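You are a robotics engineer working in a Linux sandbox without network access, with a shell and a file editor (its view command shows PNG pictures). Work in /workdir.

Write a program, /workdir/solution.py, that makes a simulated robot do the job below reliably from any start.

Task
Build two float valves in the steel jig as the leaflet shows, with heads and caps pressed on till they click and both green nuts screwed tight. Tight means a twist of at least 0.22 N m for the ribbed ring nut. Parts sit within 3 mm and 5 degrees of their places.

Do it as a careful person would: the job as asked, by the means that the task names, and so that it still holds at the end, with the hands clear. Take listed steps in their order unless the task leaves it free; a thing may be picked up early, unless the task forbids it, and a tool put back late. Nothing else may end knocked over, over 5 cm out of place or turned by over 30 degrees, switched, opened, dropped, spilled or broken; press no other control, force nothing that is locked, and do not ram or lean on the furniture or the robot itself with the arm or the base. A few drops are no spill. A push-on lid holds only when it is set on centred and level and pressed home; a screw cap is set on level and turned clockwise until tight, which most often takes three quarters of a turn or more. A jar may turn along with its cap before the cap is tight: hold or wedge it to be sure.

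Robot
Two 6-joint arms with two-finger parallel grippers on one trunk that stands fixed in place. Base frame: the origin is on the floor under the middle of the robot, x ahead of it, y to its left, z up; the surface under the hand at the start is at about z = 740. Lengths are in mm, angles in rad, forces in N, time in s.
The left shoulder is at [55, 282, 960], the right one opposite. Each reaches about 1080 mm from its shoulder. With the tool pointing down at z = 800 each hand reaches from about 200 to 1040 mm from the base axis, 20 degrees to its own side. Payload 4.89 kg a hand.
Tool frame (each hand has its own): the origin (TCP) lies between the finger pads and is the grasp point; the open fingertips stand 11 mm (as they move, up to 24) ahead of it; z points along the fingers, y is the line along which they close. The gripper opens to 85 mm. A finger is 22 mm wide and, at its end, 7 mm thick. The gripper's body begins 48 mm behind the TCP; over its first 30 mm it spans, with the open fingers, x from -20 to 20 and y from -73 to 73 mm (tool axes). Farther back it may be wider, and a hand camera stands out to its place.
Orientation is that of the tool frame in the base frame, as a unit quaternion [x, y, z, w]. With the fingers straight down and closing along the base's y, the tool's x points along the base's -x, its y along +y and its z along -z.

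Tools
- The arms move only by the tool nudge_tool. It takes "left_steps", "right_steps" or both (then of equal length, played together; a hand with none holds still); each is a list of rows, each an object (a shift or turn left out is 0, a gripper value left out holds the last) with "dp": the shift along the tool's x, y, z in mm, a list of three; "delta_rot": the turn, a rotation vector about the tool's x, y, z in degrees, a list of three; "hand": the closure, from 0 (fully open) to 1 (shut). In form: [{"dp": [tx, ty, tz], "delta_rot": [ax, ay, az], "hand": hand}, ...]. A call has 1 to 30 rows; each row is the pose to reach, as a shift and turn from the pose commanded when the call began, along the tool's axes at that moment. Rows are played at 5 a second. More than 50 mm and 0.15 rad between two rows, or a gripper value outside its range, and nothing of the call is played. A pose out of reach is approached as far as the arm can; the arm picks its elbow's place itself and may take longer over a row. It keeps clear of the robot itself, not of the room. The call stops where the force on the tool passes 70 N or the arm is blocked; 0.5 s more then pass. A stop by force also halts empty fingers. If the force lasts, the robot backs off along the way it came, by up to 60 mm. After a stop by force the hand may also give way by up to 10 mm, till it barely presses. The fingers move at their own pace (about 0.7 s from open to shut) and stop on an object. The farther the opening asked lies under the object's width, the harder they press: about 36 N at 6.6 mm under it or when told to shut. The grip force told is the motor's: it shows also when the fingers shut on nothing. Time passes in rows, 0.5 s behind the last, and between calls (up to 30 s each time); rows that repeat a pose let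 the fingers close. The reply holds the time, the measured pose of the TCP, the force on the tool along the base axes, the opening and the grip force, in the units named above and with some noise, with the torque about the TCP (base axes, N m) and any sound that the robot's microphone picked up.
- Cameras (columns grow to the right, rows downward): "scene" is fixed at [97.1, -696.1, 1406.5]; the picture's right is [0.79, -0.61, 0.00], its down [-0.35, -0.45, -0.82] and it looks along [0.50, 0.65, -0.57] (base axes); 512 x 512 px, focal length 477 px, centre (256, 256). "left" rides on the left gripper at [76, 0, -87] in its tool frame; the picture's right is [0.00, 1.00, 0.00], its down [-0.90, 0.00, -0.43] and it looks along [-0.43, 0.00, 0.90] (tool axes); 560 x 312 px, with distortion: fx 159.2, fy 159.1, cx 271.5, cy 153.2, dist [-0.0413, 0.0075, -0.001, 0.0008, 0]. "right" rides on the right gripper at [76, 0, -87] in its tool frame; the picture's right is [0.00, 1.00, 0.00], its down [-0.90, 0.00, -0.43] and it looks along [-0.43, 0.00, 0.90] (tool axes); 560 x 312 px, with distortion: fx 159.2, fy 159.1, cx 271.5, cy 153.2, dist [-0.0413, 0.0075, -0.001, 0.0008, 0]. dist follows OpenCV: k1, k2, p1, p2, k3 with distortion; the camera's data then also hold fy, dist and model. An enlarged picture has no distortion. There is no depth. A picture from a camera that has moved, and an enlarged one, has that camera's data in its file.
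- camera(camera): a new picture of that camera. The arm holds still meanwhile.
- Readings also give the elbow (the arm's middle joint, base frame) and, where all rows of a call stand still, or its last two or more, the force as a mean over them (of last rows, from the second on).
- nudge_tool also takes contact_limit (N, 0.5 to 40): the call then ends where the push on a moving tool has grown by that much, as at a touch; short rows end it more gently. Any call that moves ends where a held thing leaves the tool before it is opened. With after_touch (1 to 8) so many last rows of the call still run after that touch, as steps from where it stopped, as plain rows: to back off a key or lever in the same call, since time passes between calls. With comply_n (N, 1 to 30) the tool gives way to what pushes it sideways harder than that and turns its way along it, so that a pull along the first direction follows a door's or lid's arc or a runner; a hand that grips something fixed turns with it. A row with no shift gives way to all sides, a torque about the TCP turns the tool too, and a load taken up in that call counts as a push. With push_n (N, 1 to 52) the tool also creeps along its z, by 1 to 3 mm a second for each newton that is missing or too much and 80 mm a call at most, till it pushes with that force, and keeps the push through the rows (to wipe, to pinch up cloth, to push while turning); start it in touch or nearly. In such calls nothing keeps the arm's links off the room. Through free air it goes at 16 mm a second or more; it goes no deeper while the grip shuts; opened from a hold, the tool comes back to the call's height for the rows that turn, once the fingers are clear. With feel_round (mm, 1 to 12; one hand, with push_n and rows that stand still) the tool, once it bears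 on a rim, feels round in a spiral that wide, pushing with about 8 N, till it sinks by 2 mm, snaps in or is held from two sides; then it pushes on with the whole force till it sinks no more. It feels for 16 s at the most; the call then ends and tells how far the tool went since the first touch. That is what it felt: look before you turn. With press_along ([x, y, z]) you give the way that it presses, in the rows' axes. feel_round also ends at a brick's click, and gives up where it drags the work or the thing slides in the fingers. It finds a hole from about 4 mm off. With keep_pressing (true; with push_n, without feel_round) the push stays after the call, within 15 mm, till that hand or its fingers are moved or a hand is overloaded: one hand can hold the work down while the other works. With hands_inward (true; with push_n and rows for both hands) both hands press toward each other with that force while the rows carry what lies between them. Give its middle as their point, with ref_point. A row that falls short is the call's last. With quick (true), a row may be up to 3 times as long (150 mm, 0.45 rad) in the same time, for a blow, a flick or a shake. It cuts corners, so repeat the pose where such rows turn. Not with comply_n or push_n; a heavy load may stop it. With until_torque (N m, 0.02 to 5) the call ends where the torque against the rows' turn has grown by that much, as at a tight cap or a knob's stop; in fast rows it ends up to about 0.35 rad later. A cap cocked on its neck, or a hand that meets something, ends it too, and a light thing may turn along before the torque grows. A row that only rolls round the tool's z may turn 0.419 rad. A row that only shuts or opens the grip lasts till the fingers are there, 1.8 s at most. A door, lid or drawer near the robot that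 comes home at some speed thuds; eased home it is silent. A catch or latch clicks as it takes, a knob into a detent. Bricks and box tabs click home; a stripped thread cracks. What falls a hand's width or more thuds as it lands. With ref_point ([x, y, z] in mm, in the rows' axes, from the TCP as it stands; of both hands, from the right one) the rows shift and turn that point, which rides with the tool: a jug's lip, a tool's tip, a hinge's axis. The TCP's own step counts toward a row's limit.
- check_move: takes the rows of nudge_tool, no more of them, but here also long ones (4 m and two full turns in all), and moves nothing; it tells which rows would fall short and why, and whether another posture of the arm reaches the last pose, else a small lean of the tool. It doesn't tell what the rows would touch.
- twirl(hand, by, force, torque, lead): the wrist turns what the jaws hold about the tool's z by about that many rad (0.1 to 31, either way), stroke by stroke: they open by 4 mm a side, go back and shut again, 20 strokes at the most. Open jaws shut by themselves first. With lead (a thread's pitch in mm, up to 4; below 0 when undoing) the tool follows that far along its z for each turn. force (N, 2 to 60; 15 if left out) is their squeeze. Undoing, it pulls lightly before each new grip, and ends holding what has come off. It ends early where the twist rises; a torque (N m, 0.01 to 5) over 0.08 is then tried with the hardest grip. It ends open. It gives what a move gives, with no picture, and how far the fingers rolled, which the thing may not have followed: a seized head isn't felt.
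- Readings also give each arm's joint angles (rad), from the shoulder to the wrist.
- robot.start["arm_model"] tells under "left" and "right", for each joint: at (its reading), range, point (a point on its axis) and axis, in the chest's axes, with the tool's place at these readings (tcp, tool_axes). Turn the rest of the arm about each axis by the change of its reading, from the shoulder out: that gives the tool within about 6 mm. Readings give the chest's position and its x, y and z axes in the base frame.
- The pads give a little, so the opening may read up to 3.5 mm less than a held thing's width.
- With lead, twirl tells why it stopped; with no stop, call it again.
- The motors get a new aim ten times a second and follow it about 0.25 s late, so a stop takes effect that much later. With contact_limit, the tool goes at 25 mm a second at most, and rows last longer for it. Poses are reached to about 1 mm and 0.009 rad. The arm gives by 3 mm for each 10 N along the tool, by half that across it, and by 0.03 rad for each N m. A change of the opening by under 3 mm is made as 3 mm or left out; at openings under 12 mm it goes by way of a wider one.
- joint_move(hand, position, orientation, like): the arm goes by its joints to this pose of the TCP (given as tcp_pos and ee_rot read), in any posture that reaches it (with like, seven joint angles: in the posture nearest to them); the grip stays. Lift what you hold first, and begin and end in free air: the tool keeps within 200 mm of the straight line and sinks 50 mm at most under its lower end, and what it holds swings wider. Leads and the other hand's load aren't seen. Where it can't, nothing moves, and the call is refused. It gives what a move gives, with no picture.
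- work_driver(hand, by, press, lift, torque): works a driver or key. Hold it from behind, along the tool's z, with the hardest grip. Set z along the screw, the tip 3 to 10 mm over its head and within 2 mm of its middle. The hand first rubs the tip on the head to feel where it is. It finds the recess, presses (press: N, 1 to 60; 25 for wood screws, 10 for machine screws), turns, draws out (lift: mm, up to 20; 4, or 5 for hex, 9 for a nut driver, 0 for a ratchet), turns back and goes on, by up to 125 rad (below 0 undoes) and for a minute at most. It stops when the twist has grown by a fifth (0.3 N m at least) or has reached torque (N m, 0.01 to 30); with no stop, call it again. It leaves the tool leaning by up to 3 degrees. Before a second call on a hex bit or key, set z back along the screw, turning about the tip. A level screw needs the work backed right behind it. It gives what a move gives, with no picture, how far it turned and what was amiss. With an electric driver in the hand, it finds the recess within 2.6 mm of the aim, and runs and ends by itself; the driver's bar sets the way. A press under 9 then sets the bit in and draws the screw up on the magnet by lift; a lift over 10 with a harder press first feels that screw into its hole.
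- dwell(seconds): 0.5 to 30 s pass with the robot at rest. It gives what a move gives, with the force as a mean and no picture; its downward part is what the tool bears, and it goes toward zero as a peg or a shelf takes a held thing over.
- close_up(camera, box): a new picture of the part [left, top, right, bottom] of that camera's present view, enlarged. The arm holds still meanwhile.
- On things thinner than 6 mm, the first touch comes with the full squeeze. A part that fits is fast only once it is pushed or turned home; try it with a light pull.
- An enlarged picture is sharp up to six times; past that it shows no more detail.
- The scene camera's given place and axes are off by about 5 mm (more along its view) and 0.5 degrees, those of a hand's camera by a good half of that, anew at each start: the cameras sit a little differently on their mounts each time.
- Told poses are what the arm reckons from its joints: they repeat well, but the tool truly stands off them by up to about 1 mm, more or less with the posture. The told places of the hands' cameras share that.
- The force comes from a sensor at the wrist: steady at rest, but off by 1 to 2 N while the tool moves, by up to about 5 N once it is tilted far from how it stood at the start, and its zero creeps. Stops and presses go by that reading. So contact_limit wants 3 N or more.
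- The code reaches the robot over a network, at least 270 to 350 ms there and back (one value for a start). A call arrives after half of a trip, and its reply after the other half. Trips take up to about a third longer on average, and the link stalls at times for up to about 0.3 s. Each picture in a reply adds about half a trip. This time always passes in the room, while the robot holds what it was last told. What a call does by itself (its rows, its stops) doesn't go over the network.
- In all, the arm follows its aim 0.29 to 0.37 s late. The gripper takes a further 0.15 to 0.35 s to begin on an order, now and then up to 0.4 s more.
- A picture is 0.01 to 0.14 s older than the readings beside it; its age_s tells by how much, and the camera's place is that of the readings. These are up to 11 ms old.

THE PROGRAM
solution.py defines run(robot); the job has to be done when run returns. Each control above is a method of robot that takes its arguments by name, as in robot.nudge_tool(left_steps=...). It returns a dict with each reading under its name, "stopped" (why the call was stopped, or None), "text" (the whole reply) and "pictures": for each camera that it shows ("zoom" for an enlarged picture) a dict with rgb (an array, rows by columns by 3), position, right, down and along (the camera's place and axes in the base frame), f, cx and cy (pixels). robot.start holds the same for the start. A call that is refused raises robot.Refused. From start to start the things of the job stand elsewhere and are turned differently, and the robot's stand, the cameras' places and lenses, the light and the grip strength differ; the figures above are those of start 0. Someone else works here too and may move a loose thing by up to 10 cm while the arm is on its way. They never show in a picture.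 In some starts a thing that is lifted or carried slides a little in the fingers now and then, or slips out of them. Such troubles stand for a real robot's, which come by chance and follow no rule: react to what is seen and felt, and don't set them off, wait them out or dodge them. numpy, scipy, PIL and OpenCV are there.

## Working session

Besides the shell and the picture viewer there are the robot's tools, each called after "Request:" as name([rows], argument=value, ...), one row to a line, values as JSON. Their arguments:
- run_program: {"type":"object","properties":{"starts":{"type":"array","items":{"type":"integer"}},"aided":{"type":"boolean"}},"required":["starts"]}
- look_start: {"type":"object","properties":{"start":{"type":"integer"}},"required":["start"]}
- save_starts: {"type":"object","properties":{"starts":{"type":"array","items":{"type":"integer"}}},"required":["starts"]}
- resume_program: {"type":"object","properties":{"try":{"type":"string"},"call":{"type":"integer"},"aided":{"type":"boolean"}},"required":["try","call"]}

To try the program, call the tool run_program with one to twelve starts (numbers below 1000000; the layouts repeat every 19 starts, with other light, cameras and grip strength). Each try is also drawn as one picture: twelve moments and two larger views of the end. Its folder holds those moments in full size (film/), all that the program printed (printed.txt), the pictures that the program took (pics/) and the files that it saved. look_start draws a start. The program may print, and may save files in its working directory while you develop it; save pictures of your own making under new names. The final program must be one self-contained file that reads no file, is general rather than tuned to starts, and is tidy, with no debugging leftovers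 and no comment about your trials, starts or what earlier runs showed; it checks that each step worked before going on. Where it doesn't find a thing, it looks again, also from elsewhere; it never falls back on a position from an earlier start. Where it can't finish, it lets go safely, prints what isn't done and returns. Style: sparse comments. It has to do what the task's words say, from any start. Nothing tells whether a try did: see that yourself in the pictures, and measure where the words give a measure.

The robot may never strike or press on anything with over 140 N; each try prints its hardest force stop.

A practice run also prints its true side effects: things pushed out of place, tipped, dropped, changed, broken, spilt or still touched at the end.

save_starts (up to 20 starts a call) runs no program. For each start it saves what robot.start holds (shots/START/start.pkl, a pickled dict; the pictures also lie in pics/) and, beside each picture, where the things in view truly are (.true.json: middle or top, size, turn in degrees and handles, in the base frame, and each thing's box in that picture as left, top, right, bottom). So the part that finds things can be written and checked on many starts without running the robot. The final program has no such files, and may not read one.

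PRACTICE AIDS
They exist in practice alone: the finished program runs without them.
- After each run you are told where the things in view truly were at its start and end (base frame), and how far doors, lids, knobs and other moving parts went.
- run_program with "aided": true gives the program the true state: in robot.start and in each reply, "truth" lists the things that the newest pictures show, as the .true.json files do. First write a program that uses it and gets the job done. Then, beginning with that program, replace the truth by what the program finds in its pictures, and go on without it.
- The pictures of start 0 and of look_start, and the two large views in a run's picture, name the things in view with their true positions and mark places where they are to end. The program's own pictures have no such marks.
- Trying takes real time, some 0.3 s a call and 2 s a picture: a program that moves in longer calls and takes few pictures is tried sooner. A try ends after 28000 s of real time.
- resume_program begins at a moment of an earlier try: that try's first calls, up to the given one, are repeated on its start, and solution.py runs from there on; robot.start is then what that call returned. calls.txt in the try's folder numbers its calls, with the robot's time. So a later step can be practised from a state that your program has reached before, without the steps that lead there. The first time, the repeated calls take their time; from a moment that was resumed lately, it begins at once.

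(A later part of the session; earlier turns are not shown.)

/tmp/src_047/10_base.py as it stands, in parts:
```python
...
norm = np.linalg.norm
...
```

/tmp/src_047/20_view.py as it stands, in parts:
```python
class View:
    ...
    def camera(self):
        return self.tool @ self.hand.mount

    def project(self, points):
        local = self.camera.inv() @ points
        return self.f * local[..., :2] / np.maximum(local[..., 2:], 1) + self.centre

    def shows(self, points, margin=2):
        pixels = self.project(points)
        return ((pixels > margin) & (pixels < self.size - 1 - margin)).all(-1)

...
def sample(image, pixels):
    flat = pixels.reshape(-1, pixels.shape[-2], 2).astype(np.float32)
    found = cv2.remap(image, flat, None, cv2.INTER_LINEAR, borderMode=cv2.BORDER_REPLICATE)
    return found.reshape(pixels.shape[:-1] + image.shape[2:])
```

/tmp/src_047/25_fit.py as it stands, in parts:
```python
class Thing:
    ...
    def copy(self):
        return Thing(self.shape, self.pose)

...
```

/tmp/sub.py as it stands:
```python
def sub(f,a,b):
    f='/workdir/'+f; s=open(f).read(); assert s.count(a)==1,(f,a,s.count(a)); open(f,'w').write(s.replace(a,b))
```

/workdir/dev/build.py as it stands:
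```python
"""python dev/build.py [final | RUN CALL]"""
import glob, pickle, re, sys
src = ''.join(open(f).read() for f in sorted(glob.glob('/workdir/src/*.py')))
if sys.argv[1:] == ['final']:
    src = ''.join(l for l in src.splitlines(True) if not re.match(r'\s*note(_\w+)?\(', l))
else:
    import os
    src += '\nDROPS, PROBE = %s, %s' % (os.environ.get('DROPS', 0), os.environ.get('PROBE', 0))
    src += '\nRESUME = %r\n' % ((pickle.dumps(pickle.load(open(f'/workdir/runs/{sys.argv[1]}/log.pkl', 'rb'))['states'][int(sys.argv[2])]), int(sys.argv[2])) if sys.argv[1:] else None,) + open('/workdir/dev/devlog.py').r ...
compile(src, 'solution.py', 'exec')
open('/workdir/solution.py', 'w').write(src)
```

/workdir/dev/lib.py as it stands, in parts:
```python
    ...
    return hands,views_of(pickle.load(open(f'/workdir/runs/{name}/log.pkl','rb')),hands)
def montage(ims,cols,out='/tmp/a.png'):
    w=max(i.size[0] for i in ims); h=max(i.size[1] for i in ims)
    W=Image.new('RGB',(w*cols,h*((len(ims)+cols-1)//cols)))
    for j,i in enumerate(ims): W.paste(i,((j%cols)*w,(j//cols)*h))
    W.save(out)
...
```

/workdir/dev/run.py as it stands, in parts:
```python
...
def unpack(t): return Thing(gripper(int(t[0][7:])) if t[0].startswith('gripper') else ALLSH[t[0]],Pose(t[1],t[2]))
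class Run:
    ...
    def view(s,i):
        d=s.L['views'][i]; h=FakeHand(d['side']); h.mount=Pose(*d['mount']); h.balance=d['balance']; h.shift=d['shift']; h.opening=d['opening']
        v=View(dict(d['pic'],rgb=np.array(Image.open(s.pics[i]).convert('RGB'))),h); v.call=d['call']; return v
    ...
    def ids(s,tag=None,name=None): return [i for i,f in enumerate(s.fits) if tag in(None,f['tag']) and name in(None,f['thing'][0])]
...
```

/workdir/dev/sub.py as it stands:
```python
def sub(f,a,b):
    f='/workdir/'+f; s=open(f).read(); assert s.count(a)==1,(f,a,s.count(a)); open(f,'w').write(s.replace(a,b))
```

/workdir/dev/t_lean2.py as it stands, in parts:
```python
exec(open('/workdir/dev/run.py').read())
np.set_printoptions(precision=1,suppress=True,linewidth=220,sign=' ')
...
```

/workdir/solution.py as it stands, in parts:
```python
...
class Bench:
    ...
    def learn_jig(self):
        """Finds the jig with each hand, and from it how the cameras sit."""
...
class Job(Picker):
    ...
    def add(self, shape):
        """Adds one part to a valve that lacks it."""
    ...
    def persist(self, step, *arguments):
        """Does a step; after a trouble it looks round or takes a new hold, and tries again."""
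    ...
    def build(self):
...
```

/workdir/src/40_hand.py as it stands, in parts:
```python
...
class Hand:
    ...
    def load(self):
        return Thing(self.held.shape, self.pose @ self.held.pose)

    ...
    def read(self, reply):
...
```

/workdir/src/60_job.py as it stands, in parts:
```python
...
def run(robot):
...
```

View /workdir/runs/062_start126/film.png

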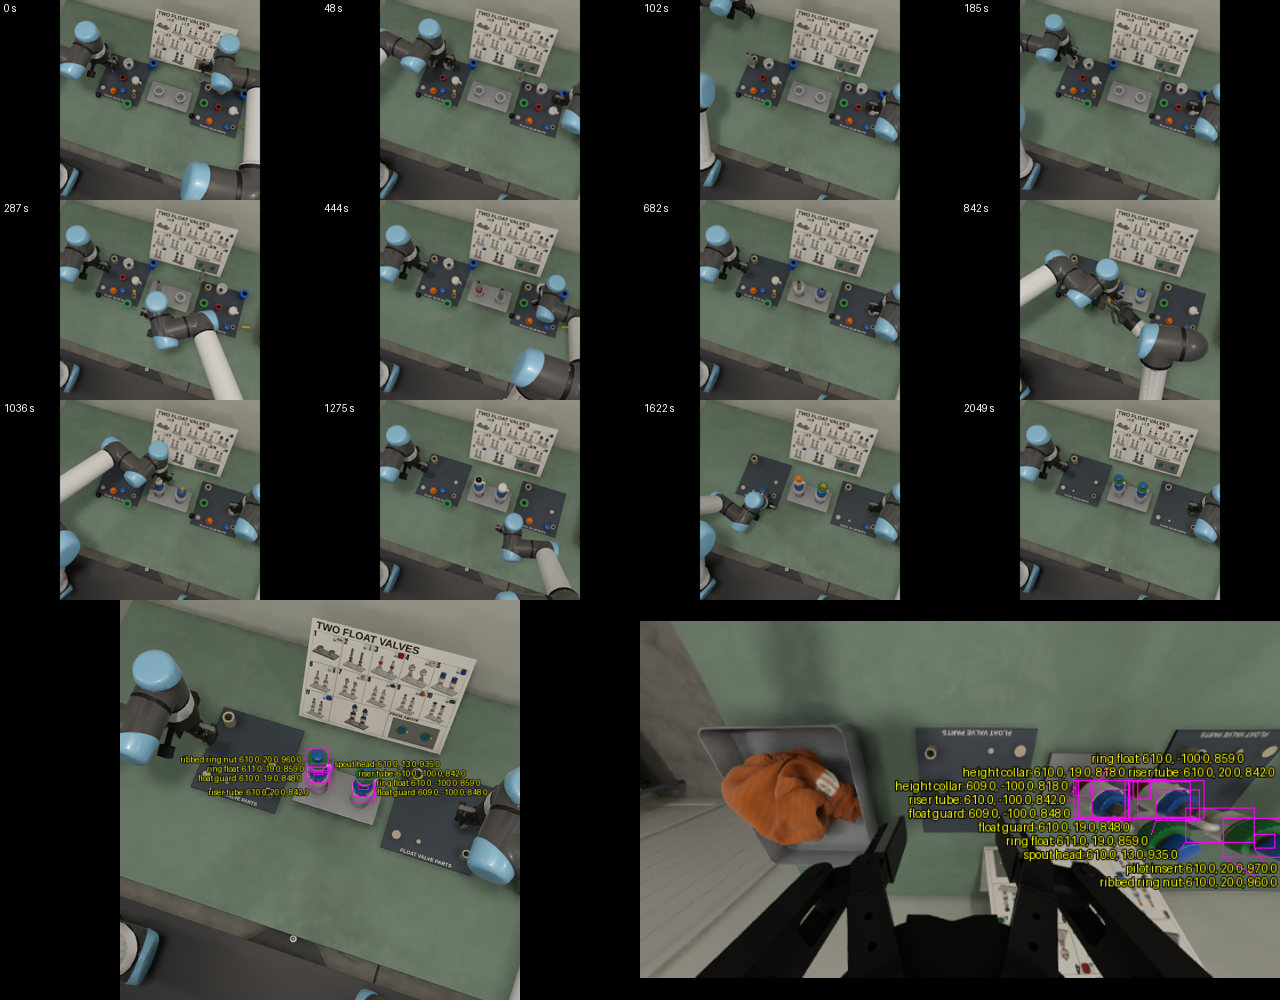

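```bash
cd /workdir && ls shots | tr '\n' ' '; python - <<'EOF'
import json,glob
f=sorted(glob.glob('/workdir/shots/5/**/*.true.json',recursive=True)); print(f)
d=json.load(open(f[0])); print(type(d), (d[:2] if isinstance(d,list) else {k:(v if not isinstance(v,list) else v[:2]) for k,v in d.items()}))
EOF
sed -n 1,129p src/15_shapes.py; cat src/20_view.py
```

```text
0 1 10 11 12 13 14 15 16 17 18 19 2 20 21 22 23 24 25 26 27 28 29 3 30 31 32 33 34 35 36 37 38 4 5 6 7 8 9 ['/workdir/shots/5/pics/000_left.true.json', '/workdir/shots/5/pics/000_right.true.json', '/workdir/shots/5/pics/000_scene.true.json']
<class 'dict'> {'time_s': 0.0, 'things': [{'name': 'riser tube', 'centre': [800.0, 398.0, 831.0], 'size': [40.0, 40.0, 170.0], 'yaw': -147.0, 'tilt': 0, 'foot_top_z': [746.0, 916.0], 'box': [278, 203, 293, 253]}, {'name': 'height collar', 'centre': [654.0, 301.0, 758.0], 'size': [34.0, 34.0, 24.0], 'yaw': 104.0, 'tilt': 0, 'foot_top_z': [746.0, 770.0], 'box': [242, 159, 256, 175]}]}


def circle(count):
    around = (np.arange(count) + 0.5) * 2 * np.pi / count
    return np.c_[np.cos(around), np.sin(around), np.zeros(count)]


def line(a, b, step):
    count = max(1, int(norm(np.subtract(b, a)) / step + 0.5))
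    return a + np.outer((np.arange(count) + 0.5) / count, np.subtract(b, a))


def edge_rows(points, tangents, outward, play):
    """Rows of: place, direction, the way out of the body (zero on a crease), likely error."""
    rows = np.zeros((len(points), 10))
    rows[:, :3], rows[:, 3:6], rows[:, 6:9], rows[:, 9] = points, tangents, outward, play
    return rows


class Turned:
    """A body of revolution, from the corners (radius, height, chamfer) of its section."""
    CELL = 0.2

    def __init__(self, name, colour, corners, lines=(), vague=(0, 0)):
        self.name, self.colour, self.lines, self.vague = name, colour, lines, vague
        plain, section = np.array([corner[:2] for corner in corners], float), []
        for i, corner in enumerate(corners):
            ways = (plain[i - 1], plain[(i + 1) % len(plain)]) if corner[2:] else (plain[i],)
            section += [plain[i] + unit(way - plain[i]) * sum(corner[2:]) for way in ways]
        self.section = np.array(section)
        self.sides = np.roll(self.section, -1, 0) - self.section
        self.radius, self.height = self.section.max(0)
        self.middle = Z * self.height / 2
        self.size = np.hypot(self.radius, self.height / 2)

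    @cached_property
    def field(self):
        r, z = np.meshgrid(np.arange(0, self.radius + 12, self.CELL), np.arange(-12, self.height + 12, self.CELL))
        at, gap, inside = np.dstack([r, z]), np.inf, False
        for a, side in zip(self.section, self.sides):
            if a[0] or side[0]:
                along = np.clip(dot(at - a, side) / dot(side, side), 0, 1)
                gap = np.minimum(gap, norm(at - a - along[..., None] * side, axis=-1))
                if side[1]:
                    crosses = (z > a[1]) != (z > a[1] + side[1])
                    inside ^= crosses & (r < a[0] + side[0] * (z - a[1]) / side[1])
        return np.where(inside, -gap, gap).astype(np.float32)

    def distance(self, points):
        column = np.hypot(points[..., 0], points[..., 1]) / self.CELL
        row = (points[..., 2] + 12) / self.CELL
        i, j = np.clip(row, 0, len(self.field) - 1), np.minimum(column, self.field.shape[1] - 1)
        beyond = np.hypot(row - i, column - j) * self.CELL
        return self.field[(i + 0.5).astype(int), (j + 0.5).astype(int)] + beyond

    @cached_property
    def cloud(self):
        rings = [point for a, side in zip(self.section, self.sides) for point in [a, *line(a, a + side, 3)]]
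        return np.vstack([circle(int(2 * r) + 1) * r + Z * z for r, z in rings])

    def edges(self, eye):
        normals = unit(self.sides[:, ::-1] * [1, -1])
        lengths = norm(self.sides, axis=1)
        rows = []
        for i, (r, z) in enumerate(self.section):
            if r > 0 and not self.vague[0] < z < self.vague[1]:
                out = circle(int(np.clip(3 * r, 16, 64)))
                points = out * r + Z * z
                before, after = (out * n[0] + Z * n[1] for n in (normals[i - 1], normals[i]))
                a, b = dot(before, unit(eye - points)), dot(after, unit(eye - points))
                convex = dot(self.sides[i - 1], normals[i]) > 0
                rim = (a * b < 0) & convex
                play = 0.45 if min(lengths[i - 1], lengths[i]) < 2.5 else 0.25
                found = edge_rows(points, np.cross(Z, out), (before + after) * rim[:, None], np.where(rim, 0.12, play))
                rows.append(found[rim | (np.minimum(a, b) > 0.22)])
            n = normals[i]
            cosine = (n[0] * r + n[1] * (z - eye[2])) / (n[0] * np.hypot(*eye[:2]) + 1e-9)
            if lengths[i] > 2.5 and n[0] > 0.1 and abs(cosine) < 1:
                steps = line(self.section[i], self.section[i] + self.sides[i], 2.5)
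                for sign in (1, -1):
                    out = turn(Z, heading(eye) + sign * np.degrees(np.arccos(cosine))) @ X
                    rows.append(edge_rows(steps[:, :1] * out + steps[:, 1:] * Z, n[0] * Z - n[1] * out,
                                          n[0] * out + n[1] * Z, 0.12))
        rows += [edge_rows(line(a, b, 2), unit(b - a), 0, 0.15) for a, b in self.lines]
        return np.vstack(rows)


class Head(Turned):
    """The valve's head: a turned body with a bent spout on its x side."""
    BORE = 5.5
    PATH = np.array([[20, 0, 29], [25.5, 0, 28.6], [28.3, 0, 26.3], [29, 0, 23], [29, 0, 5.8]])

    def __init__(self, *section, **details):
        super().__init__(*section, **details)
        self.size += 8

    def distance(self, points):
        gap = np.inf
        for a, b in zip(self.PATH, self.PATH[1:]):
            along = np.clip(dot(points - a, b - a) / dot(b - a, b - a), 0, 1)
            gap = np.minimum(gap, norm(points - a - along[..., None] * (b - a), axis=-1))
        spout = np.maximum(gap - self.BORE, self.PATH[-1, 2] - points[..., 2])
        return np.minimum(super().distance(points), spout)

    @cached_property
    def cloud(self):
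        rings = [centre + circle(12) @ swing(Z, unit(b - a)).T * self.BORE
                 for a, b in zip(self.PATH, self.PATH[1:]) for centre in [*line(a, b, 3), b]]
        return np.vstack([super().cloud, *rings])

    def edges(self, eye):
        rows = [super().edges(eye)]
        for a, b in zip(self.PATH, self.PATH[1:]):
            centres = line(a, b, 1.5)
            across = unit(np.cross(b - a, eye - centres))
            rows += [edge_rows(centres + out * self.BORE, unit(b - a), out, 0.15) for out in (across, -across)]
        out = circle(20)
        end = self.PATH[-1] + out * self.BORE
        rim = dot(out, eye - end) * dot(-Z, eye - end) < 0
        return np.vstack(rows + [edge_rows(end, np.cross(Z, out), out - Z, 0.15)[rim]])


class Blocks:
    """A body made of boxes, each given by two corners."""

    def __init__(self, boxes):
        boxes = np.sort(np.array(boxes, float), axis=1)
        self.centres, self.halves = boxes.mean(1), (boxes[:, 1] - boxes[:, 0]) / 2
        low, high = boxes[:, 0].min(0), boxes[:, 1].max(0)


class View:
    """An enlarged picture of a hand's camera."""

    def __init__(self, picture, hand):
        self.hand, self.opening = hand, hand.opening
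        self.rgb = np.asarray(picture["rgb"])
        self.size = np.array(self.rgb.shape[1::-1])
        self.f, self.centre = picture["f"], np.array([picture["cx"], picture["cy"]]) - 0.5
        axes = np.array([picture["right"], picture["down"], picture["along"]]).T
        self.tool = Pose(picture["position"] + hand.shift, Rotation.from_matrix(axes).as_matrix()) @ MOUNT.inv()
        note_view(self, picture)
        self.shares = {}

    @property
    def camera(self):
        return self.tool @ self.hand.mount

    def project(self, points):
        local = self.camera.inv() @ points
        return self.f * local[..., :2] / np.maximum(local[..., 2:], 1) + self.centre

    def shows(self, points, margin=2):
        pixels = self.project(points)
        return ((pixels > margin) & (pixels < self.size - 1 - margin)).all(-1)

    def footprint(self, z):
        """Where the picture's corners lie on a level plane."""
        camera = self.camera
        rays = np.c_[(np.array([[0, 0], [0, 1], [1, 0], [1, 1]]) * self.size - self.centre) / self.f, np.ones(4)] @ camera.R.T
        return camera.p[:2] + rays[:, :2] * (camera.p[2] - z) / np.maximum(-rays[:, 2:], 0.01)

    def flatten(self, image, origin, step, size, **options):
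        """The picture laid onto a level grid that begins at `origin`."""
        back = self.camera.inv()
        lens = np.array([[self.f, 0, self.centre[0]], [0, self.f, self.centre[1]], [0, 0, 1]])
        H = lens @ np.c_[back.R[:, :2] * step, back @ origin]
        return cv2.warpPerspective(image, H, tuple(size), flags=cv2.INTER_LINEAR | cv2.WARP_INVERSE_MAP, **options)

    def covered(self, things):
        """1 at the pixels that show one of these convex things."""
        mask = np.zeros(self.size[::-1], np.float32)
        for thing in things:
            ahead = thing.cloud[(self.camera.inv() @ thing.cloud)[:, 2] > 20]
            if len(ahead):
                cv2.fillConvexPoly(mask, cv2.convexHull(self.project(ahead).round().astype(np.int32)), 1)
        return cv2.dilate(mask, np.ones((5, 5)))

    @property
    def balanced(self):
        return cv2.GaussianBlur((self.rgb * self.hand.balance).astype(np.float32), (0, 0), 0.7)

    @cached_property
    def tones(self):
        """Lightness and two colour axes, in which equal steps are about equally plain."""
        r, g, b = cv2.split(np.log(self.balanced + 0.25))
        return cv2.merge([(r + g + b) / 3, 1.5 * (r - g), 1.2 * ((r + g) / 2 - b)])

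    def share(self, colour):
        """How well each pixel fits a colour, from 0 to 1."""
        if colour not in self.shares:
            hue, saturation, value = cv2.split(cv2.cvtColor(cv2.GaussianBlur(self.balanced, (0, 0), 0.7), cv2.COLOR_RGB2HSV))
            middle, width, saturations, values = COLOURS[colour]
            fits = ramp(np.abs(wrap(hue - middle)), width + 6, width)
            for x, (a, b, c, d) in ((saturation, saturations), (value, values)):
                fits = fits * ramp(x, a, b) * ramp(x, d, c)
            self.shares = {colour: fits.astype(np.float32)}
        return self.shares[colour]

    def white_balance(self):
        """Gains that make the brightest greys neutral and the bench top's green 1."""
        pixels = cv2.GaussianBlur(self.rgb.astype(np.float32), (0, 0), 1.5).reshape(-1, 3)
        greys = pixels[np.ptp(pixels, axis=1) < 0.2 * pixels.max(1)]
        white = greys[greys.sum(1) > np.percentile(greys.sum(1), 95)].mean(0)
        r, g, b = (pixels / white).T
        return 1 / white / np.median(g[(g > 1.06 * r) & (g > 1.04 * b)])


def sample(image, pixels):
    flat = pixels.reshape(-1, pixels.shape[-2], 2).astype(np.float32)
    found = cv2.remap(image, flat, None, cv2.INTER_LINEAR, borderMode=cv2.BORDER_REPLICATE)
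    return found.reshape(pixels.shape[:-1] + image.shape[2:])
```

```bash
cd /workdir && cat src/30_find.py
```

```text
def find_board(image, origin, step, halves, yaws, open_back=False):
    """How well a bright rectangle fits into a level map at best, and the pose of its middle."""
    count = int(norm(halves) / step) + 6
    cells = grid(*[np.arange(-count, count + 1) * step] * 2).reshape(2 * count + 1, -1, 2)
    best = 0, None
    for yaw in yaws:
        local = cells @ turn(Z, yaw)[:2, :2]
        beyond = (np.abs(local) - halves).max(-1)
        inside, outside = beyond < 0, (beyond > 0) & (beyond < 15) & ((local[..., 0] < halves[0]) | (not open_back))
        kernel = inside / inside.sum() - outside / outside.sum()
        _, score, _, (i, j) = cv2.minMaxLoc(cv2.filter2D(image, -1, kernel, borderType=cv2.BORDER_CONSTANT))
        if score > best[0]:
            best = score, Pose(origin + [i * step, j * step, 0], turn(Z, yaw))
    return best


def find_jig(view):
    """The pose of the point between the sockets' tops, if the view shows the steel plate."""
    step, origin = 3, view.camera.p * [1, 1, 0] + [-150, -390, PLATE_TOP]
    steel = view.flatten(view.share("pale"), origin, step, (200, 260))
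    score, pose = find_board(steel, origin, step, PLATE.halves[0, :2], range(-87, 90, 3))
    if score < 0.7:
        return None
    plate = fit(Thing(PLATE, pose @ Pose(-PLATE.middle * X)), [view], reach=6, freedom=(10, 10, 0.01, 0.01, 0.01, 5))
    return Pose([*plate.middle[:2], JIG_TOP], plate.pose.R)


def calibrate(hand, views, jig):
    """Finds how the camera sits on the hand, and where the sockets are, from views at several turns."""
    places = np.array([slide(Thing(SOCKETS, jig), [view], level_shifts(14)).pose.p[:2] for view in views])
    slopes = np.array([np.c_[np.eye(2), -view.tool.R[:2, :2]] for view in views])
    weights = np.ones(len(views))
    for _ in range(8):
        x = np.linalg.lstsq(np.vstack(slopes * weights[:, None, None]), (places * weights[:, None]).ravel())[0]
        weights = 1 / np.hypot(2, norm(slopes @ x - places, axis=1))
    hand.mount = hand.mount.shifted([*x[2:], 0])
    sockets = Thing(SOCKETS, Pose([*x[:2], JIG_TOP], jig.R))
    for reach in (4, 1.5):
        fit(sockets, views, reach=reach, freedom=(10, 10, 10, 0.01, 0.01, 2), remount=hand)
    return sockets


class Hull:
    """For each cell of a box, which share of the views sees a colour there."""
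    STEP = 3

    def __init__(self, views, images, low, high):
        self.low = np.array(low, float)
        nx, ny, nz = ((high - self.low) / self.STEP).astype(int) + 1
        self.values, self.known = np.zeros((2, nz, ny, nx), np.float32)
        for k in range(nz):
            origin, sums = self.low + Z * k * self.STEP, np.zeros((ny, nx, 2), np.float32)
            for view, image in zip(views, images):
                corners = (view.footprint(origin[2]) - origin[:2]) / self.STEP
                (i, j), (m, n) = (np.clip(end, 0, (nx, ny)).astype(int) for end in (corners.min(0), corners.max(0) + 1))
                if m > i and n > j:
                    sums[j:n, i:m] += view.flatten(image, origin + np.array([i, j, 0]) * self.STEP, self.STEP, (m - i, n - j))
            self.values[k], self.known[k] = sums[..., 0] / np.maximum(sums[..., 1], 1e-3), ramp(sums[..., 1], 0, 2)

    def vote(self, points, weights):
        """The mean vote of the known cells at these points, from -1 to 1."""
        cells = 0
        for k, count in zip((2, 1, 0), self.known.shape):
            cell = (points[..., k] - np.float32(self.low[k] - self.STEP / 2)) / np.float32(self.STEP)
            cells = cells * count + np.clip(cell, 0, count - 1, out=cell).astype(np.int32)
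        known = self.known.take(cells)
        return dot((2 * self.values.take(cells) ** 2 - 1) * known, weights) / dot(0.85 * known + 0.15, weights)

    def places(self, mask):
        return self.low + np.argwhere(mask)[:, ::-1] * self.STEP


def find_leaflet(views, low, high):
    """The leaflet, from the pale strip that its lower end makes on the bench."""
    hull = Hull(views, [evidence(view, "pale", []) for view in views], [*low[:2], MAT + 12], np.r_[high[:2], MAT + 12])
    score, strip = find_board(hull.values[0] ** 2, hull.low, Hull.STEP, (25, 210), range(-30, 31), open_back=True)
    if score < 0.45:
        return None
    leaflet = Thing(LEAFLET, strip @ Pose([-29, 0, -12], turn(Y, -60)))
    return fit(leaflet, views, reach=9, freedom=(10, 10, 1, 0.3, 1, 3))


def find_holders(views, low, high, parts):
    """The beige cups and pegs on the mats."""
    images, holders = [evidence(view, "beige", []) for view in views], []
    for z in (MAT + 36, MAT + 7):
        hull = Hull(views, images, [*low[:2], z], np.r_[high[:2], z])
        solid = cv2.dilate((hull.values * hull.known > 0.45)[0].astype(np.uint8), np.ones((3, 3)))
        _, _, stats, centres = cv2.connectedComponentsWithStats(solid)
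        for centre in centres[np.abs(stats[:, cv2.CC_STAT_AREA] - 220) < 200] * Hull.STEP + hull.low[:2]:
            things = [Thing(shape, Pose([*centre, MAT])) for shape in HOLDERS]
            seen, others = views_of_thing(things[0], views), things[0].neighbours(parts)
            for thing in things:
                slide(thing, seen, level_shifts(12), others)
                fit(thing, seen, others, reach=2.5, freedom=(5, 5, 0.5, 0.01, 0.01, 0.01))
            best = max(things, key=lambda thing: (thing.support - 0.3) * np.sqrt(thing.expected))
            if best.support > 0.45 and not any(overlap(best, other) for other in holders):
                holders.append(best)
    return holders


def spread(points, count):
    """Indices of so many points that lie far from each other."""
    chosen, gaps = [0], np.inf
    while len(chosen) < min(count, len(points)):
        gaps = np.minimum(gaps, norm(points - points[chosen[-1]], axis=1))
        chosen.append(gaps.argmax())
    return chosen


@lru_cache(maxsize=None)
def probes(shape):
    """Points just inside a shape and round it, from its middle, and the way out at the latter."""
    low, high = shape.cloud.min(0) - 7, shape.cloud.max(0) + 7
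    points = grid(*(np.arange(a, b, 1.3) for a, b in zip(low, high)))
    gaps = shape.distance(points)
    inside, outside = points[(gaps < -0.6) & (gaps > -3)], points[np.abs(gaps - 6) < 0.6]
    normals = unit(np.stack([shape.distance(outside + d) - shape.distance(outside - d) for d in np.eye(3)], -1))
    outward = dot(normals[:, :2], unit(outside[:, :2])) > -0.1
    outside, normals = outside[outward], normals[outward]
    chosen = spread(outside, 70)
    return inside[spread(inside, 60)] - shape.middle, outside[chosen] - shape.middle, normals[chosen]


def guesses(shape, hull, seeds, rng):
    """Resting poses that fill the hull and leave its surroundings empty, grouped by place, best first."""
    def rate(R, places):
        back = R.swapaxes(-1, -2).astype(np.float32)
        body = inside @ back
        middles = (places - Z * (body[..., 2:].min(-2) - 1.5)).astype(np.float32)
        filled = hull.vote(body + middles[..., None, :], np.ones(len(inside)))
        around = hull.vote(outside @ back + middles[..., None, :], 1 - (back[..., 2] @ normals.T) ** 2)
        return middles, (filled - around) / 2
    inside, outside, normals = (x.astype(np.float32) for x in probes(shape))
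    tilts = np.radians([0] * 6 + [180] * 2 + [20, 45, 60, 120, 160] * 4 + [90] * 16)
    angles = rng.uniform(-np.pi, np.pi, (len(seeds), len(tilts), 3))
    angles[..., 1] = tilts
    R = Rotation.from_euler("ZYZ", angles.reshape(-1, 3)).as_matrix().reshape(len(seeds), -1, 3, 3)
    along = rng.uniform(-0.45, 0.45, R.shape[:2] + (1,)) * shape.height * R[..., 2]
    places = (seeds[:, None] + along) * [1, 1, 0] + MAT * Z
    for scale in (1, 1, 0.8, 0.6, 0.6, 0.4, 0.3, 0.2, 0.15):
        noise = rng.normal(0, scale, (10, *R.shape[:2], 7))
        noise *= rng.random(noise.shape[:3] + (1,)) < [0.8, 0.8, 0.8, 0.6, 0.5, 0.5, 0.5]
        noise[0] = 0
        twist = noise[..., 4:] * [8 / shape.size, 8 / shape.size, 0.7]
        twist[..., :2] *= (R[..., 2:, 2] < 0.99999) | (scale < 0.35)
        R = R @ Rotation.from_rotvec(twist.reshape(-1, 3)).as_matrix().reshape(twist.shape + (3,))
        places = places + noise[..., :3] * [6, 6, 2] + R[..., 2] * [1, 1, 0] * noise[..., 3:4] * shape.height / 8
        places[..., 2] = np.clip(places[..., 2], hull.low[2], hull.low[2] + 18)
        middles, scores = map(np.array, zip(*map(rate, R, places)))
        tops = scores.max(0)
        rows = np.argsort(-tops.max(1))[:max(25, int(0.8 * len(tops))), None]
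        columns = np.argsort(-tops, 1)[rows[:, 0], :max(8, int(0.75 * tops.shape[1]))]
        R, places, middles, scores = (x[scores.argmax(0)[rows, columns], rows, columns] for x in (R, places, middles, scores))
    spots = []
    for index in zip(*np.unravel_index(np.argsort(-scores, None)[:(scores > 0.15).sum()], scores.shape)):
        thing = Thing(shape, Pose(middles[index] - R[index] @ shape.middle, R[index]))
        thing.filling = scores[index]
        spot = next((spot for spot in spots if norm(spot[0].middle - thing.middle) < 12 + 0.5 * shape.size), None)
        if spot is None:
            spots.append([thing])
        elif len(spot) < 3 and not any(alike(thing, other) for other in spot):
            spot.append(thing)
    return spots


def alike(a, b):
    turned = a.shape is HEAD and angle(a.pose.R[:, 0], b.pose.R[:, 0]) > 45
    return not turned and 90 - abs(90 - angle(a.pose.axis, b.pose.axis)) < np.degrees(12 / a.shape.size)


def flipped(thing, views):
    other = Thing(thing.shape, thing.pose.turned(turn(thing.pose.R[:, 0], 180), thing.middle))
    return slide(other, views, np.outer(np.arange(-11, 11.1), other.pose.axis))


def stood_up(thing, views):
    other = thing.stood_on([*thing.middle[:2], thing.cloud[:, 2].min() + 2])
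    return slide(other, views, grid(*[np.arange(-4.5, 4.6, 1.5)] * 2, np.arange(-8, 8.1, 2)))


def spout_turned(head, views):
    """The head turned about its axis till its spout covers what is pale in all views."""
    rolls = np.arange(0, 360, 6)
    spout = np.vstack([line(a, b, 3) + Y * side for a, b in zip(HEAD.PATH[1:], HEAD.PATH[2:]) for side in (-3.5, 0, 3.5)])
    points = np.array([head.pose @ (spout @ turn(Z, roll).T) for roll in rolls])
    pale = np.mean([sample(view.share("pale"), view.project(points)) for view in views], axis=0)
    scores = (pale ** 2 * (points[..., 2] > TABLE)).mean(1)
    roll = rolls[(scores + np.roll(scores, 1) + np.roll(scores, -1)).argmax()]
    return Thing(HEAD, Pose(head.pose.p, head.pose.R @ turn(Z, roll)))


def seam(ring, views):
    """How plainly a float's seam shows at its place, which is nearer to the top."""
    ridges, out = [], circle(120)
    for view in views:
        facing = out[out @ unit((ring.pose.inv() @ view.camera.p) * [1, 1, 0]) > 0.6] * FLOAT.radius
        tones = sample(view.tones, view.project(ring.pose @ (facing + np.arange(31, 36.5, 0.35)[:, None, None] * Z)))
        ridges.append(norm(tones[3:-3] - (tones[:-6] + tones[6:]) / 2, axis=-1).mean(1).max())
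    return np.mean(ridges)


def pinned(disc, views):
    """Poses of a diaphragm that have its steel pin where the views show a bright dot amid black."""
    points, dots = disc.middle + grid(*[np.arange(-18, 18.1, 1.2)] * 3), 0
    for view in views:
        r = round(4.2 * view.f / norm(view.camera.p - disc.middle))
        light, ring = view.tones[..., 0], cv2.circle(np.zeros((2 * r + 1,) * 2, np.uint8), (r, r), r, 1)
        dots += sample(np.maximum(light - cv2.dilate(light, ring), 0), view.project(points)) / len(views)
    pin = points[dots >= 0.9 * dots.max()].mean(0)
    note('   pin', dots.max(), pin)
    axes = (Z, unit(pin - disc.pose @ (2 * Z))) if dots.max() > 0.45 else ()
    return [Thing(DIAPHRAGM, Pose(pin - axis * DIAPHRAGM.height, swing(Z, axis))) for axis in axes]


def leaning(tube, leaflet):
    """The poses in which a tube rests its top on the leaflet, from about the same foot."""
    foot = np.r_[tube.pose.p[:2], MAT + 4]
    gap = (leaflet.pose.inv() @ foot)[2] - 10
    if not 5 < gap < TUBE.height - 5 or leaflet.distance(foot) > gap + 15:
        return []
    R = turn(Y, 90 + np.degrees(np.arcsin(gap / TUBE.height)))
    return [Thing(TUBE, Pose(foot, leaflet.pose.R @ turn(Z, aside) @ R)) for aside in range(-60, 61, 10)]


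def best_fit(things, views, others=(), reach=5):
    """The best of some guesses at a thing's pose, either way up; things mostly stand upright."""
    def fitted(thing):
        return fit(thing, views, others, reach, freedom=(10, 10, 5, 20, 20, 30))

    def merit(thing):
        sunk = max(TABLE - 2 - thing.cloud[:, 2].min(), 0)
        return (thing.support - 0.25 + 0.05 * (thing.tilt < 28) - 0.05 * sunk) * np.sqrt(thing.expected)
    best = max(map(fitted, things), key=merit)
    if best.support < 0.3:
        return best
    things = [best, fitted(flipped(best, views))]
    if best.shape is COLLAR:
        return min(things, key=lambda ring: ring.tilt)
    if best.shape is CAP:
        return max(things, key=lambda cap: plainness(cap, views, others) + 2 * len(views) * (cap.tilt < 28))
    if best.shape is FLOAT:
        return max(things, key=lambda ring: seam(ring, views) * (1 + (ring.tilt < 28)) * (ring.support > 0.3))
    if best.shape is DIAPHRAGM:
        eye = unit(np.mean([view.camera.p for view in views], axis=0) - best.middle)
        things = [fitted(disc) for disc in pinned(best, views)] or [disc for disc in things if disc.pose.axis @ eye < 0.4] or things
    if best.shape is HEAD:
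        things += [fitted(spout_turned(thing, views)) for thing in things]
    return max(things, key=merit)


def find_again(thing, views, others):
    """A loose part near to where it was last seen; exactly upright on a level if the views agree."""
    best = best_fit([slide(thing.copy(), views, level_shifts(7), others), thing.copy()], views, others)
    if min(best.support, best.latest) < 0.58:
        leans = [Thing(thing.shape, thing.pose.turned(turn(axis, 150 / thing.shape.size + 4), thing.middle))
                 for axis in circle(6)]
        things = [slide(guess, views, level_shifts(12), others) for guess in [stood_up(thing, views), *leans]]
        best = best_fit([best, *things], views, others)
    for level in (MAT, TABLE, PLATE_TOP, MAT + 6):
        if best.tilt < 12 and abs(best.pose.p[2] - level) < 2.5:
            other = fit(best.stood_on([*best.middle[:2], level]), views, others, 2.5, (3, 3, 0.5, 0.01, 0.01, 10))
            if other.support > best.support - 0.03:
                return other
    return best


def views_of_thing(thing, views, count=5):
    """The views that show most of a thing, from directions that differ."""
    seen = np.array([view.shows(thing.cloud[::23], 5).mean() for view in views])
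    good = [view for view, part in zip(views, seen) if part > 0.6 * seen.max()]
    good.sort(key=lambda view: norm(view.camera.p - thing.middle))
    good = good[:count + 2]
    return [good[i] for i in spread(np.array([view.camera.p for view in good]), count)] if good else []


def overlap(a, b):
    near = norm(a.middle - b.middle) < a.shape.size + b.shape.size
    return near and max((a.distance(b.cloud) < 0.3).mean(), (b.distance(a.cloud) < 0.3).mean()) > 0.1


def evidence(view, colour, fixed):
    """Where a view shows a loose thing of that colour, and where it could tell."""
    known = 1 - view.covered([thing for thing in fixed if thing.shape.colour == colour])
    share = view.share(colour)
    if colour == "black":
        share = cv2.dilate(cv2.morphologyEx(share, cv2.MORPH_CLOSE, np.ones((13, 13))), np.ones((3, 3)))
    return np.dstack([share * known, known])


def candidates(shape, count, hull, views, fixed, rng):
    """Fitted poses of a shape at its likeliest places in a hull, each with a rating."""
    layers = slice(2, 22 if shape is TUBE else 10)
    plan = ((hull.values[layers] * hull.known[layers]).max(0) > (0.65 if shape.colour == "pale" else 0.45)).astype(np.float32)
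    near, wide = (cv2.blur(plan, (n, n)) for n in (3, int(shape.radius * 1.3) | 1))
    points = hull.places(((near > 0.6) & (wide < 0.9))[None])
    seeds = points[np.unique(points // max(shape.radius, 15), axis=0, return_index=True)[1]]
    for spot in guesses(shape, hull, seeds, rng)[:count] if len(seeds) else ():
        first, filling, seen = spot[0], spot[0].filling, views_of_thing(spot[0], views)
        spot += leaning(first, fixed[0]) if shape is TUBE else [stood_up(first, seen)]
        thing = best_fit(spot, seen, reach=9 if shape is TUBE else 5)
        yield thing.support + 0.4 * filling, thing


def find_parts(wanted, views, low, high, fixed, enough):
    """Looks in a box for the wanted shapes; `fixed` things, the leaflet first, are no such parts."""
    rng, found, wanted = np.random.default_rng(len(views)), [], list(wanted)
    for _ in range(2):
        rated = []
        for colour in sorted({shape.colour for shape in wanted}):
            shapes = [shape for shape in PARTS if shape in wanted and shape.colour == colour]
            top = low[2] + 30 + 2 * max(shape.size for shape in shapes)
            hull = Hull(views, [evidence(view, colour, fixed + found) for view in views], low, np.r_[high[:2], top])
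            for shape in shapes:
                rated += candidates(shape, 3 + wanted.count(shape), hull, views, fixed, rng)
        for rating, thing in sorted(rated, key=lambda pair: -pair[0]):
            if rating > enough(thing) and thing.shape in wanted and not any(overlap(thing, other) for other in found + fixed):
                found.append(thing)
                wanted.remove(thing.shape)
        note('rated', [(t.shape.name, t.middle.round(), round(t.tilt), round(r, 2)) for r, t in rated if r > 0.6])
    return found
```

```bash
cd /workdir && cat > /tmp/leaf.py <<'EOF'
exec(open('/workdir/dev/run.py').read())
tiles=[]
names=[f'049_start{s}' for s in (114,115,116,117,118)]+[f'062_start{s}' for s in range(119,131)]+['049_start112','049_start113']
for n in names:
    R=Run(n); st=R.L['states'][sorted(R.L['states'])[1]]; leaf=unpack(st['fixed'][0])
    u,v=np.meshgrid(np.arange(-45,-205,-0.6),np.arange(105,0,-0.6))
    P=leaf.pose@np.dstack([v,u,0*u]); best=None
    for i,d in enumerate(R.L['views']):
        if d['call']>100: break
        V=R.view(i); s=V.shows(P[::10,::10]).mean()*10+V.f/norm(V.camera.p-P.mean((0,1)))
        if best is None or s>best[0]: best=s,V
    V=best[1]; im=sample(V.rgb,V.project(P)).copy(); cv2.putText(im,'L%d'%(int(n[9:])%19),(3,14),0,0.5,(255,0,0),1); tiles.append(im)
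while len(tiles)%5: tiles.append(0*tiles[0])
Image.fromarray(np.vstack([np.hstack(tiles[i:i+5]) for i in range(0,len(tiles),5)])).save('/tmp/a.png')
EOF
python /tmp/leaf.py
```

```text
(no output)
```

View /tmp/a.png

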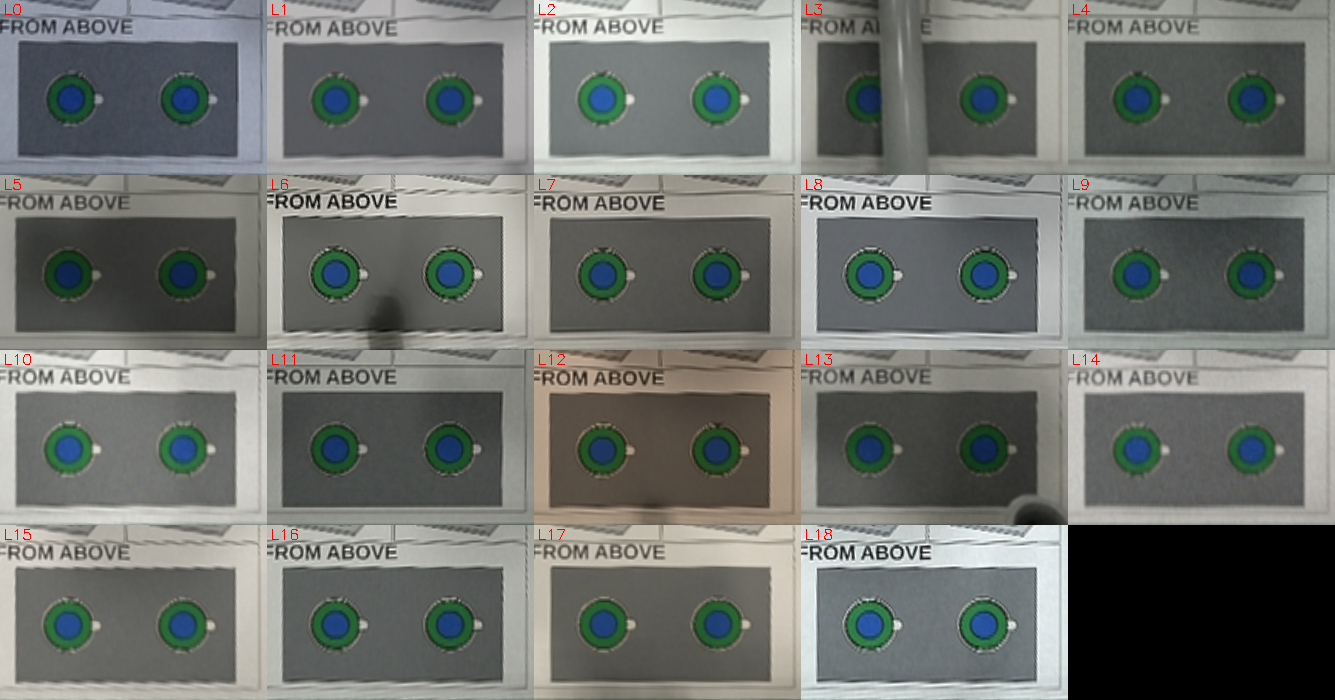

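```bash
cd /workdir && cat > /tmp/g.py <<'EOF'
exec(open('/workdir/dev/run.py').read())
R=Run('062_start126')
T=[]
for i in R.ids('locate','guard')[:2]: T+=R.tiles(i,plain=True)[:2]
for i in R.ids('inspect','guard')[:1]+R.ids('inspect','float')[:1]: T+=R.tiles(i,plain=True)[:2]
montage(T,4)
EOF
python /tmp/g.py; ls runs/010_start14/pics | head -50 | tr '\n' ' '
```

```text
000_left.json 000_left.png 000_right.json 000_right.png 000_scene.json 000_scene.png 003_zoom.json 003_zoom.png 005_zoom.json 005_zoom.png 006_zoom.json 006_zoom.png 008_zoom.json 008_zoom.png 009_zoom.json 009_zoom.png 010_zoom.json 010_zoom.png 013_zoom.json 013_zoom.png 014_zoom.json 014_zoom.png 015_zoom.json 015_zoom.png 019_zoom.json 019_zoom.png 020_zoom.json 020_zoom.png 021_zoom.json 021_zoom.png 025_zoom.json 025_zoom.png 026_zoom.json 026_zoom.png 027_zoom.json 027_zoom.png 030_zoom.json 030_zoom.png 031_zoom.json 031_zoom.png 032_zoom.json 032_zoom.png 034_zoom.json 034_zoom.png 035_zoom.json 035_zoom.png 037_zoom.json 037_zoom.png 039_zoom.json 039_zoom.png 
```

View /tmp/a.png

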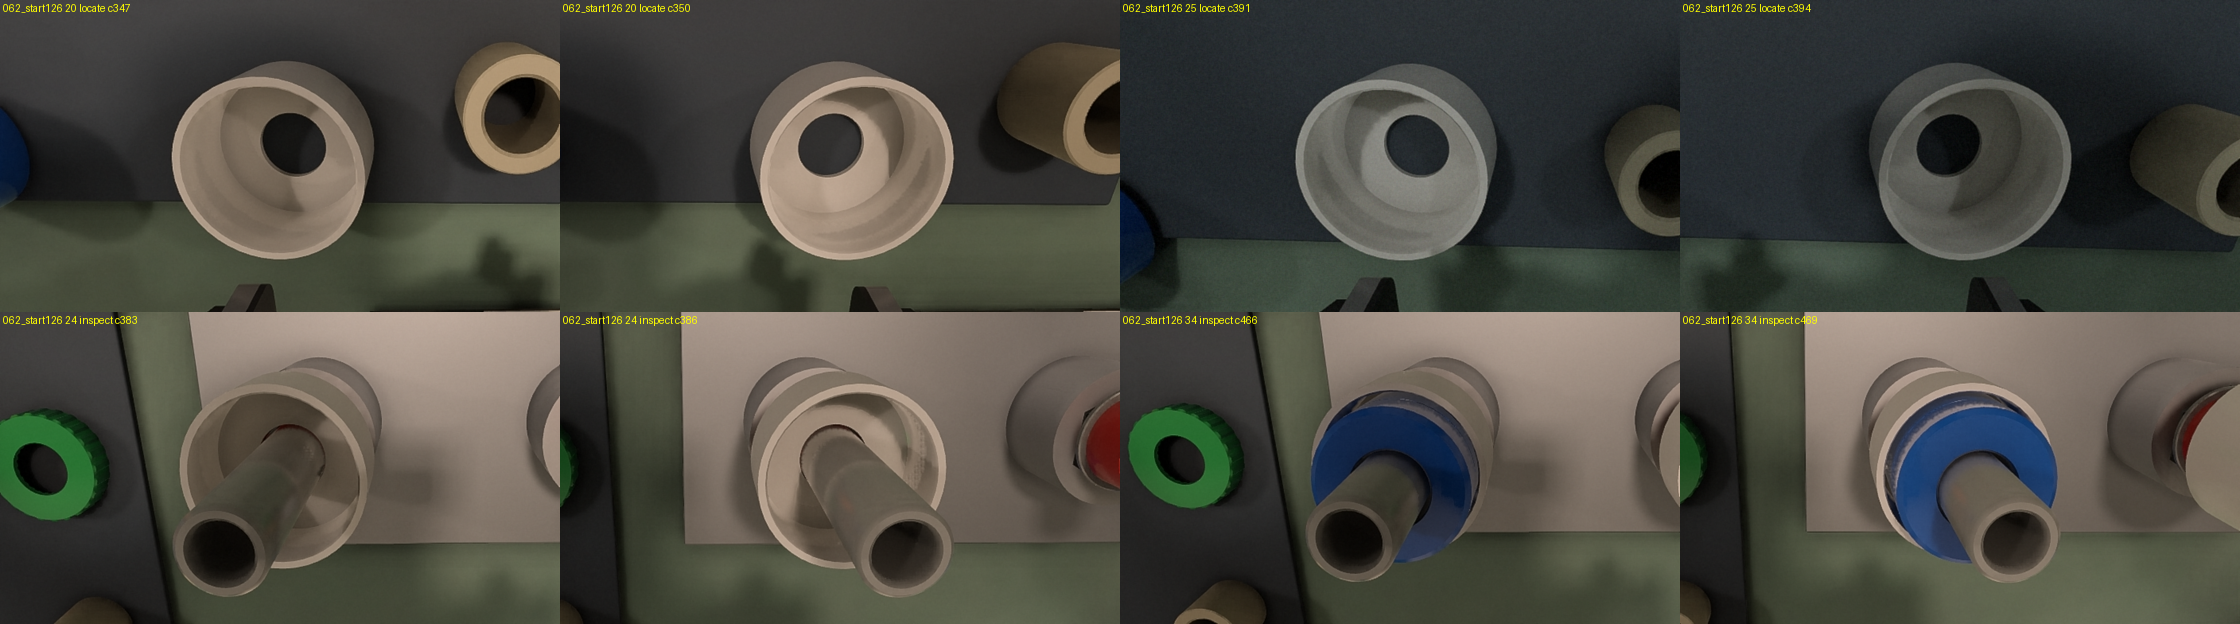

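```bash
cd /workdir && python - <<'EOF'
exec(open('/workdir/dev/sub.py').read())
sub('dev/build.py',"""else:
    import os""","""    old = "        if not self.jig:\\n            self.learn_jig()\\n            self.persist(self.survey)\\n"
    assert old in src
    src = src.replace(old, "        self.learn_jig()\\n        self.persist(self.survey)\\n")
else:
    import os""")
EOF
python dev/build.py final && wc solution.py && grep -n "note\|open(\|pickle\|truth\|DROPS\|PROBE" solution.py; (python -m pyflakes solution.py || true) 2>&1 | head; python - <<'EOF'
import ast,re,collections
src=open('/workdir/solution.py').read(); t=ast.parse(src)
words=collections.Counter(re.findall(r'[A-Za-z_]\w*',src))
print('used once:',[n.name for n in ast.walk(t) if isinstance(n,(ast.FunctionDef,ast.ClassDef)) and words[n.name]<2])
print('globals once:',[x.id for n in t.body if isinstance(n,ast.Assign) for x in ast.walk(n) if isinstance(x,ast.Name) and isinstance(x.ctx,ast.Store) and words[x.id]<2])
for f in ast.walk(t):
    if isinstance(f,ast.FunctionDef):
        st={x.id for x in ast.walk(f) if isinstance(x,ast.Name) and isinstance(x.ctx,ast.Store)}|{a.arg for a in f.args.args}
        ld={x.id for x in ast.walk(f) if isinstance(x,ast.Name) and isinstance(x.ctx,ast.Load)}
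        if st-ld-{'_','self'}: print(f.name,st-ld-{'_','self'})
at=collections.defaultdict(set)
for x in ast.walk(t):
    if isinstance(x,ast.Attribute): at[x.attr].add(type(x.ctx).__name__)
print('attrs never read:',[k for k,v in at.items() if v=={'Store'}])
print('long lines',sum(len(l)>125 for l in src.splitlines()), max(map(len,src.splitlines())))
print([l.strip() for l in src.splitlines() if '#' in l])
EOF
```

```text
 2038 12187 98659 solution.py
python3.13: No module named pyflakes
used once: ['run', '__matmul__', '__len__']
globals once: []
edges {'eye'}
attrs never read: ['torque']
long lines 11 132
['# Hue and its tolerance, then where saturation and brightness fade in and out.', "# The width that the pads meet, the place on the part's axis, and how far the fingertips reach past it.", '# Makeshift holds, which only serve to lay a part down where there is more room.', "# The tool's lean from the part's axis, its roll, and what that costs.", '# How far ahead of the jig and to each side of it the cameras look, and the rating that a find needs.', "# The height of each part's lower end in the finished valve, and the part that it goes onto.", '# How far over its seat a part may come to rest before it is turned or pressed home.', '# The pads have pushed the filter into their middle along y.']
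```

```bash
cd /workdir && cat dev/build.py && grep -n "torque" solution.py | head -30 && wc -l solution.py
```

```text
"""python dev/build.py [final | RUN CALL]"""
import glob, pickle, re, sys
src = ''.join(open(f).read() for f in sorted(glob.glob('/workdir/src/*.py')))
if sys.argv[1:] == ['final']:
    src = ''.join(l for l in src.splitlines(True) if not re.match(r'\s*note(_\w+)?\(', l))
    old = "        if not self.jig:\n            self.learn_jig()\n            self.persist(self.survey)\n"
    assert old in src
    src = src.replace(old, "        self.learn_jig()\n        self.persist(self.survey)\n")
else:
    import os
    src += '\nDROPS, PROBE = %s, %s' % (os.environ.get('DROPS', 0), os.environ.get('PROBE', 0))
    src += '\nRESUME = %r\n' % ((pickle.dumps(pickle.load(open(f'/workdir/runs/{sys.argv[1]}/log.pkl', 'rb'))['states'][int(sys.argv[2])]), int(sys.argv[2])) if sys.argv[1:] else None,) + open('/workdir/dev/devlog.py').read()
compile(src, 'solution.py', 'exec')
open('/workdir/solution.py', 'w').write(src)
1063:        self.force, self.torque = get("wrist_force"), get("wrist_torque")
1191:    def twirl(self, by, torque):
1192:        """Screws what the jaws hold; tells how far they rolled and whether the torque was reached."""
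1193:        reply = self.read(self.call("twirl", hand=self.side, by=by, force=25, torque=torque, lead=np.sign(by) * 2.0))
1195:        return abs(reply["fingers rolled"]), "torque asked" in (reply["stopped"] or "")
1953:                start, goal, torque = Pose(point, down(error / 2)), Pose(point, down(-error / 2)), 0.2
1956:                goal, torque = start.turned(turn(np.cross(top - neck, Z), min(lean, 4) + 0.8), neck), 0.5
1961:                hand.play(rows + rows[-1:] * 2, until_torque=torque)
2038 solution.py
```

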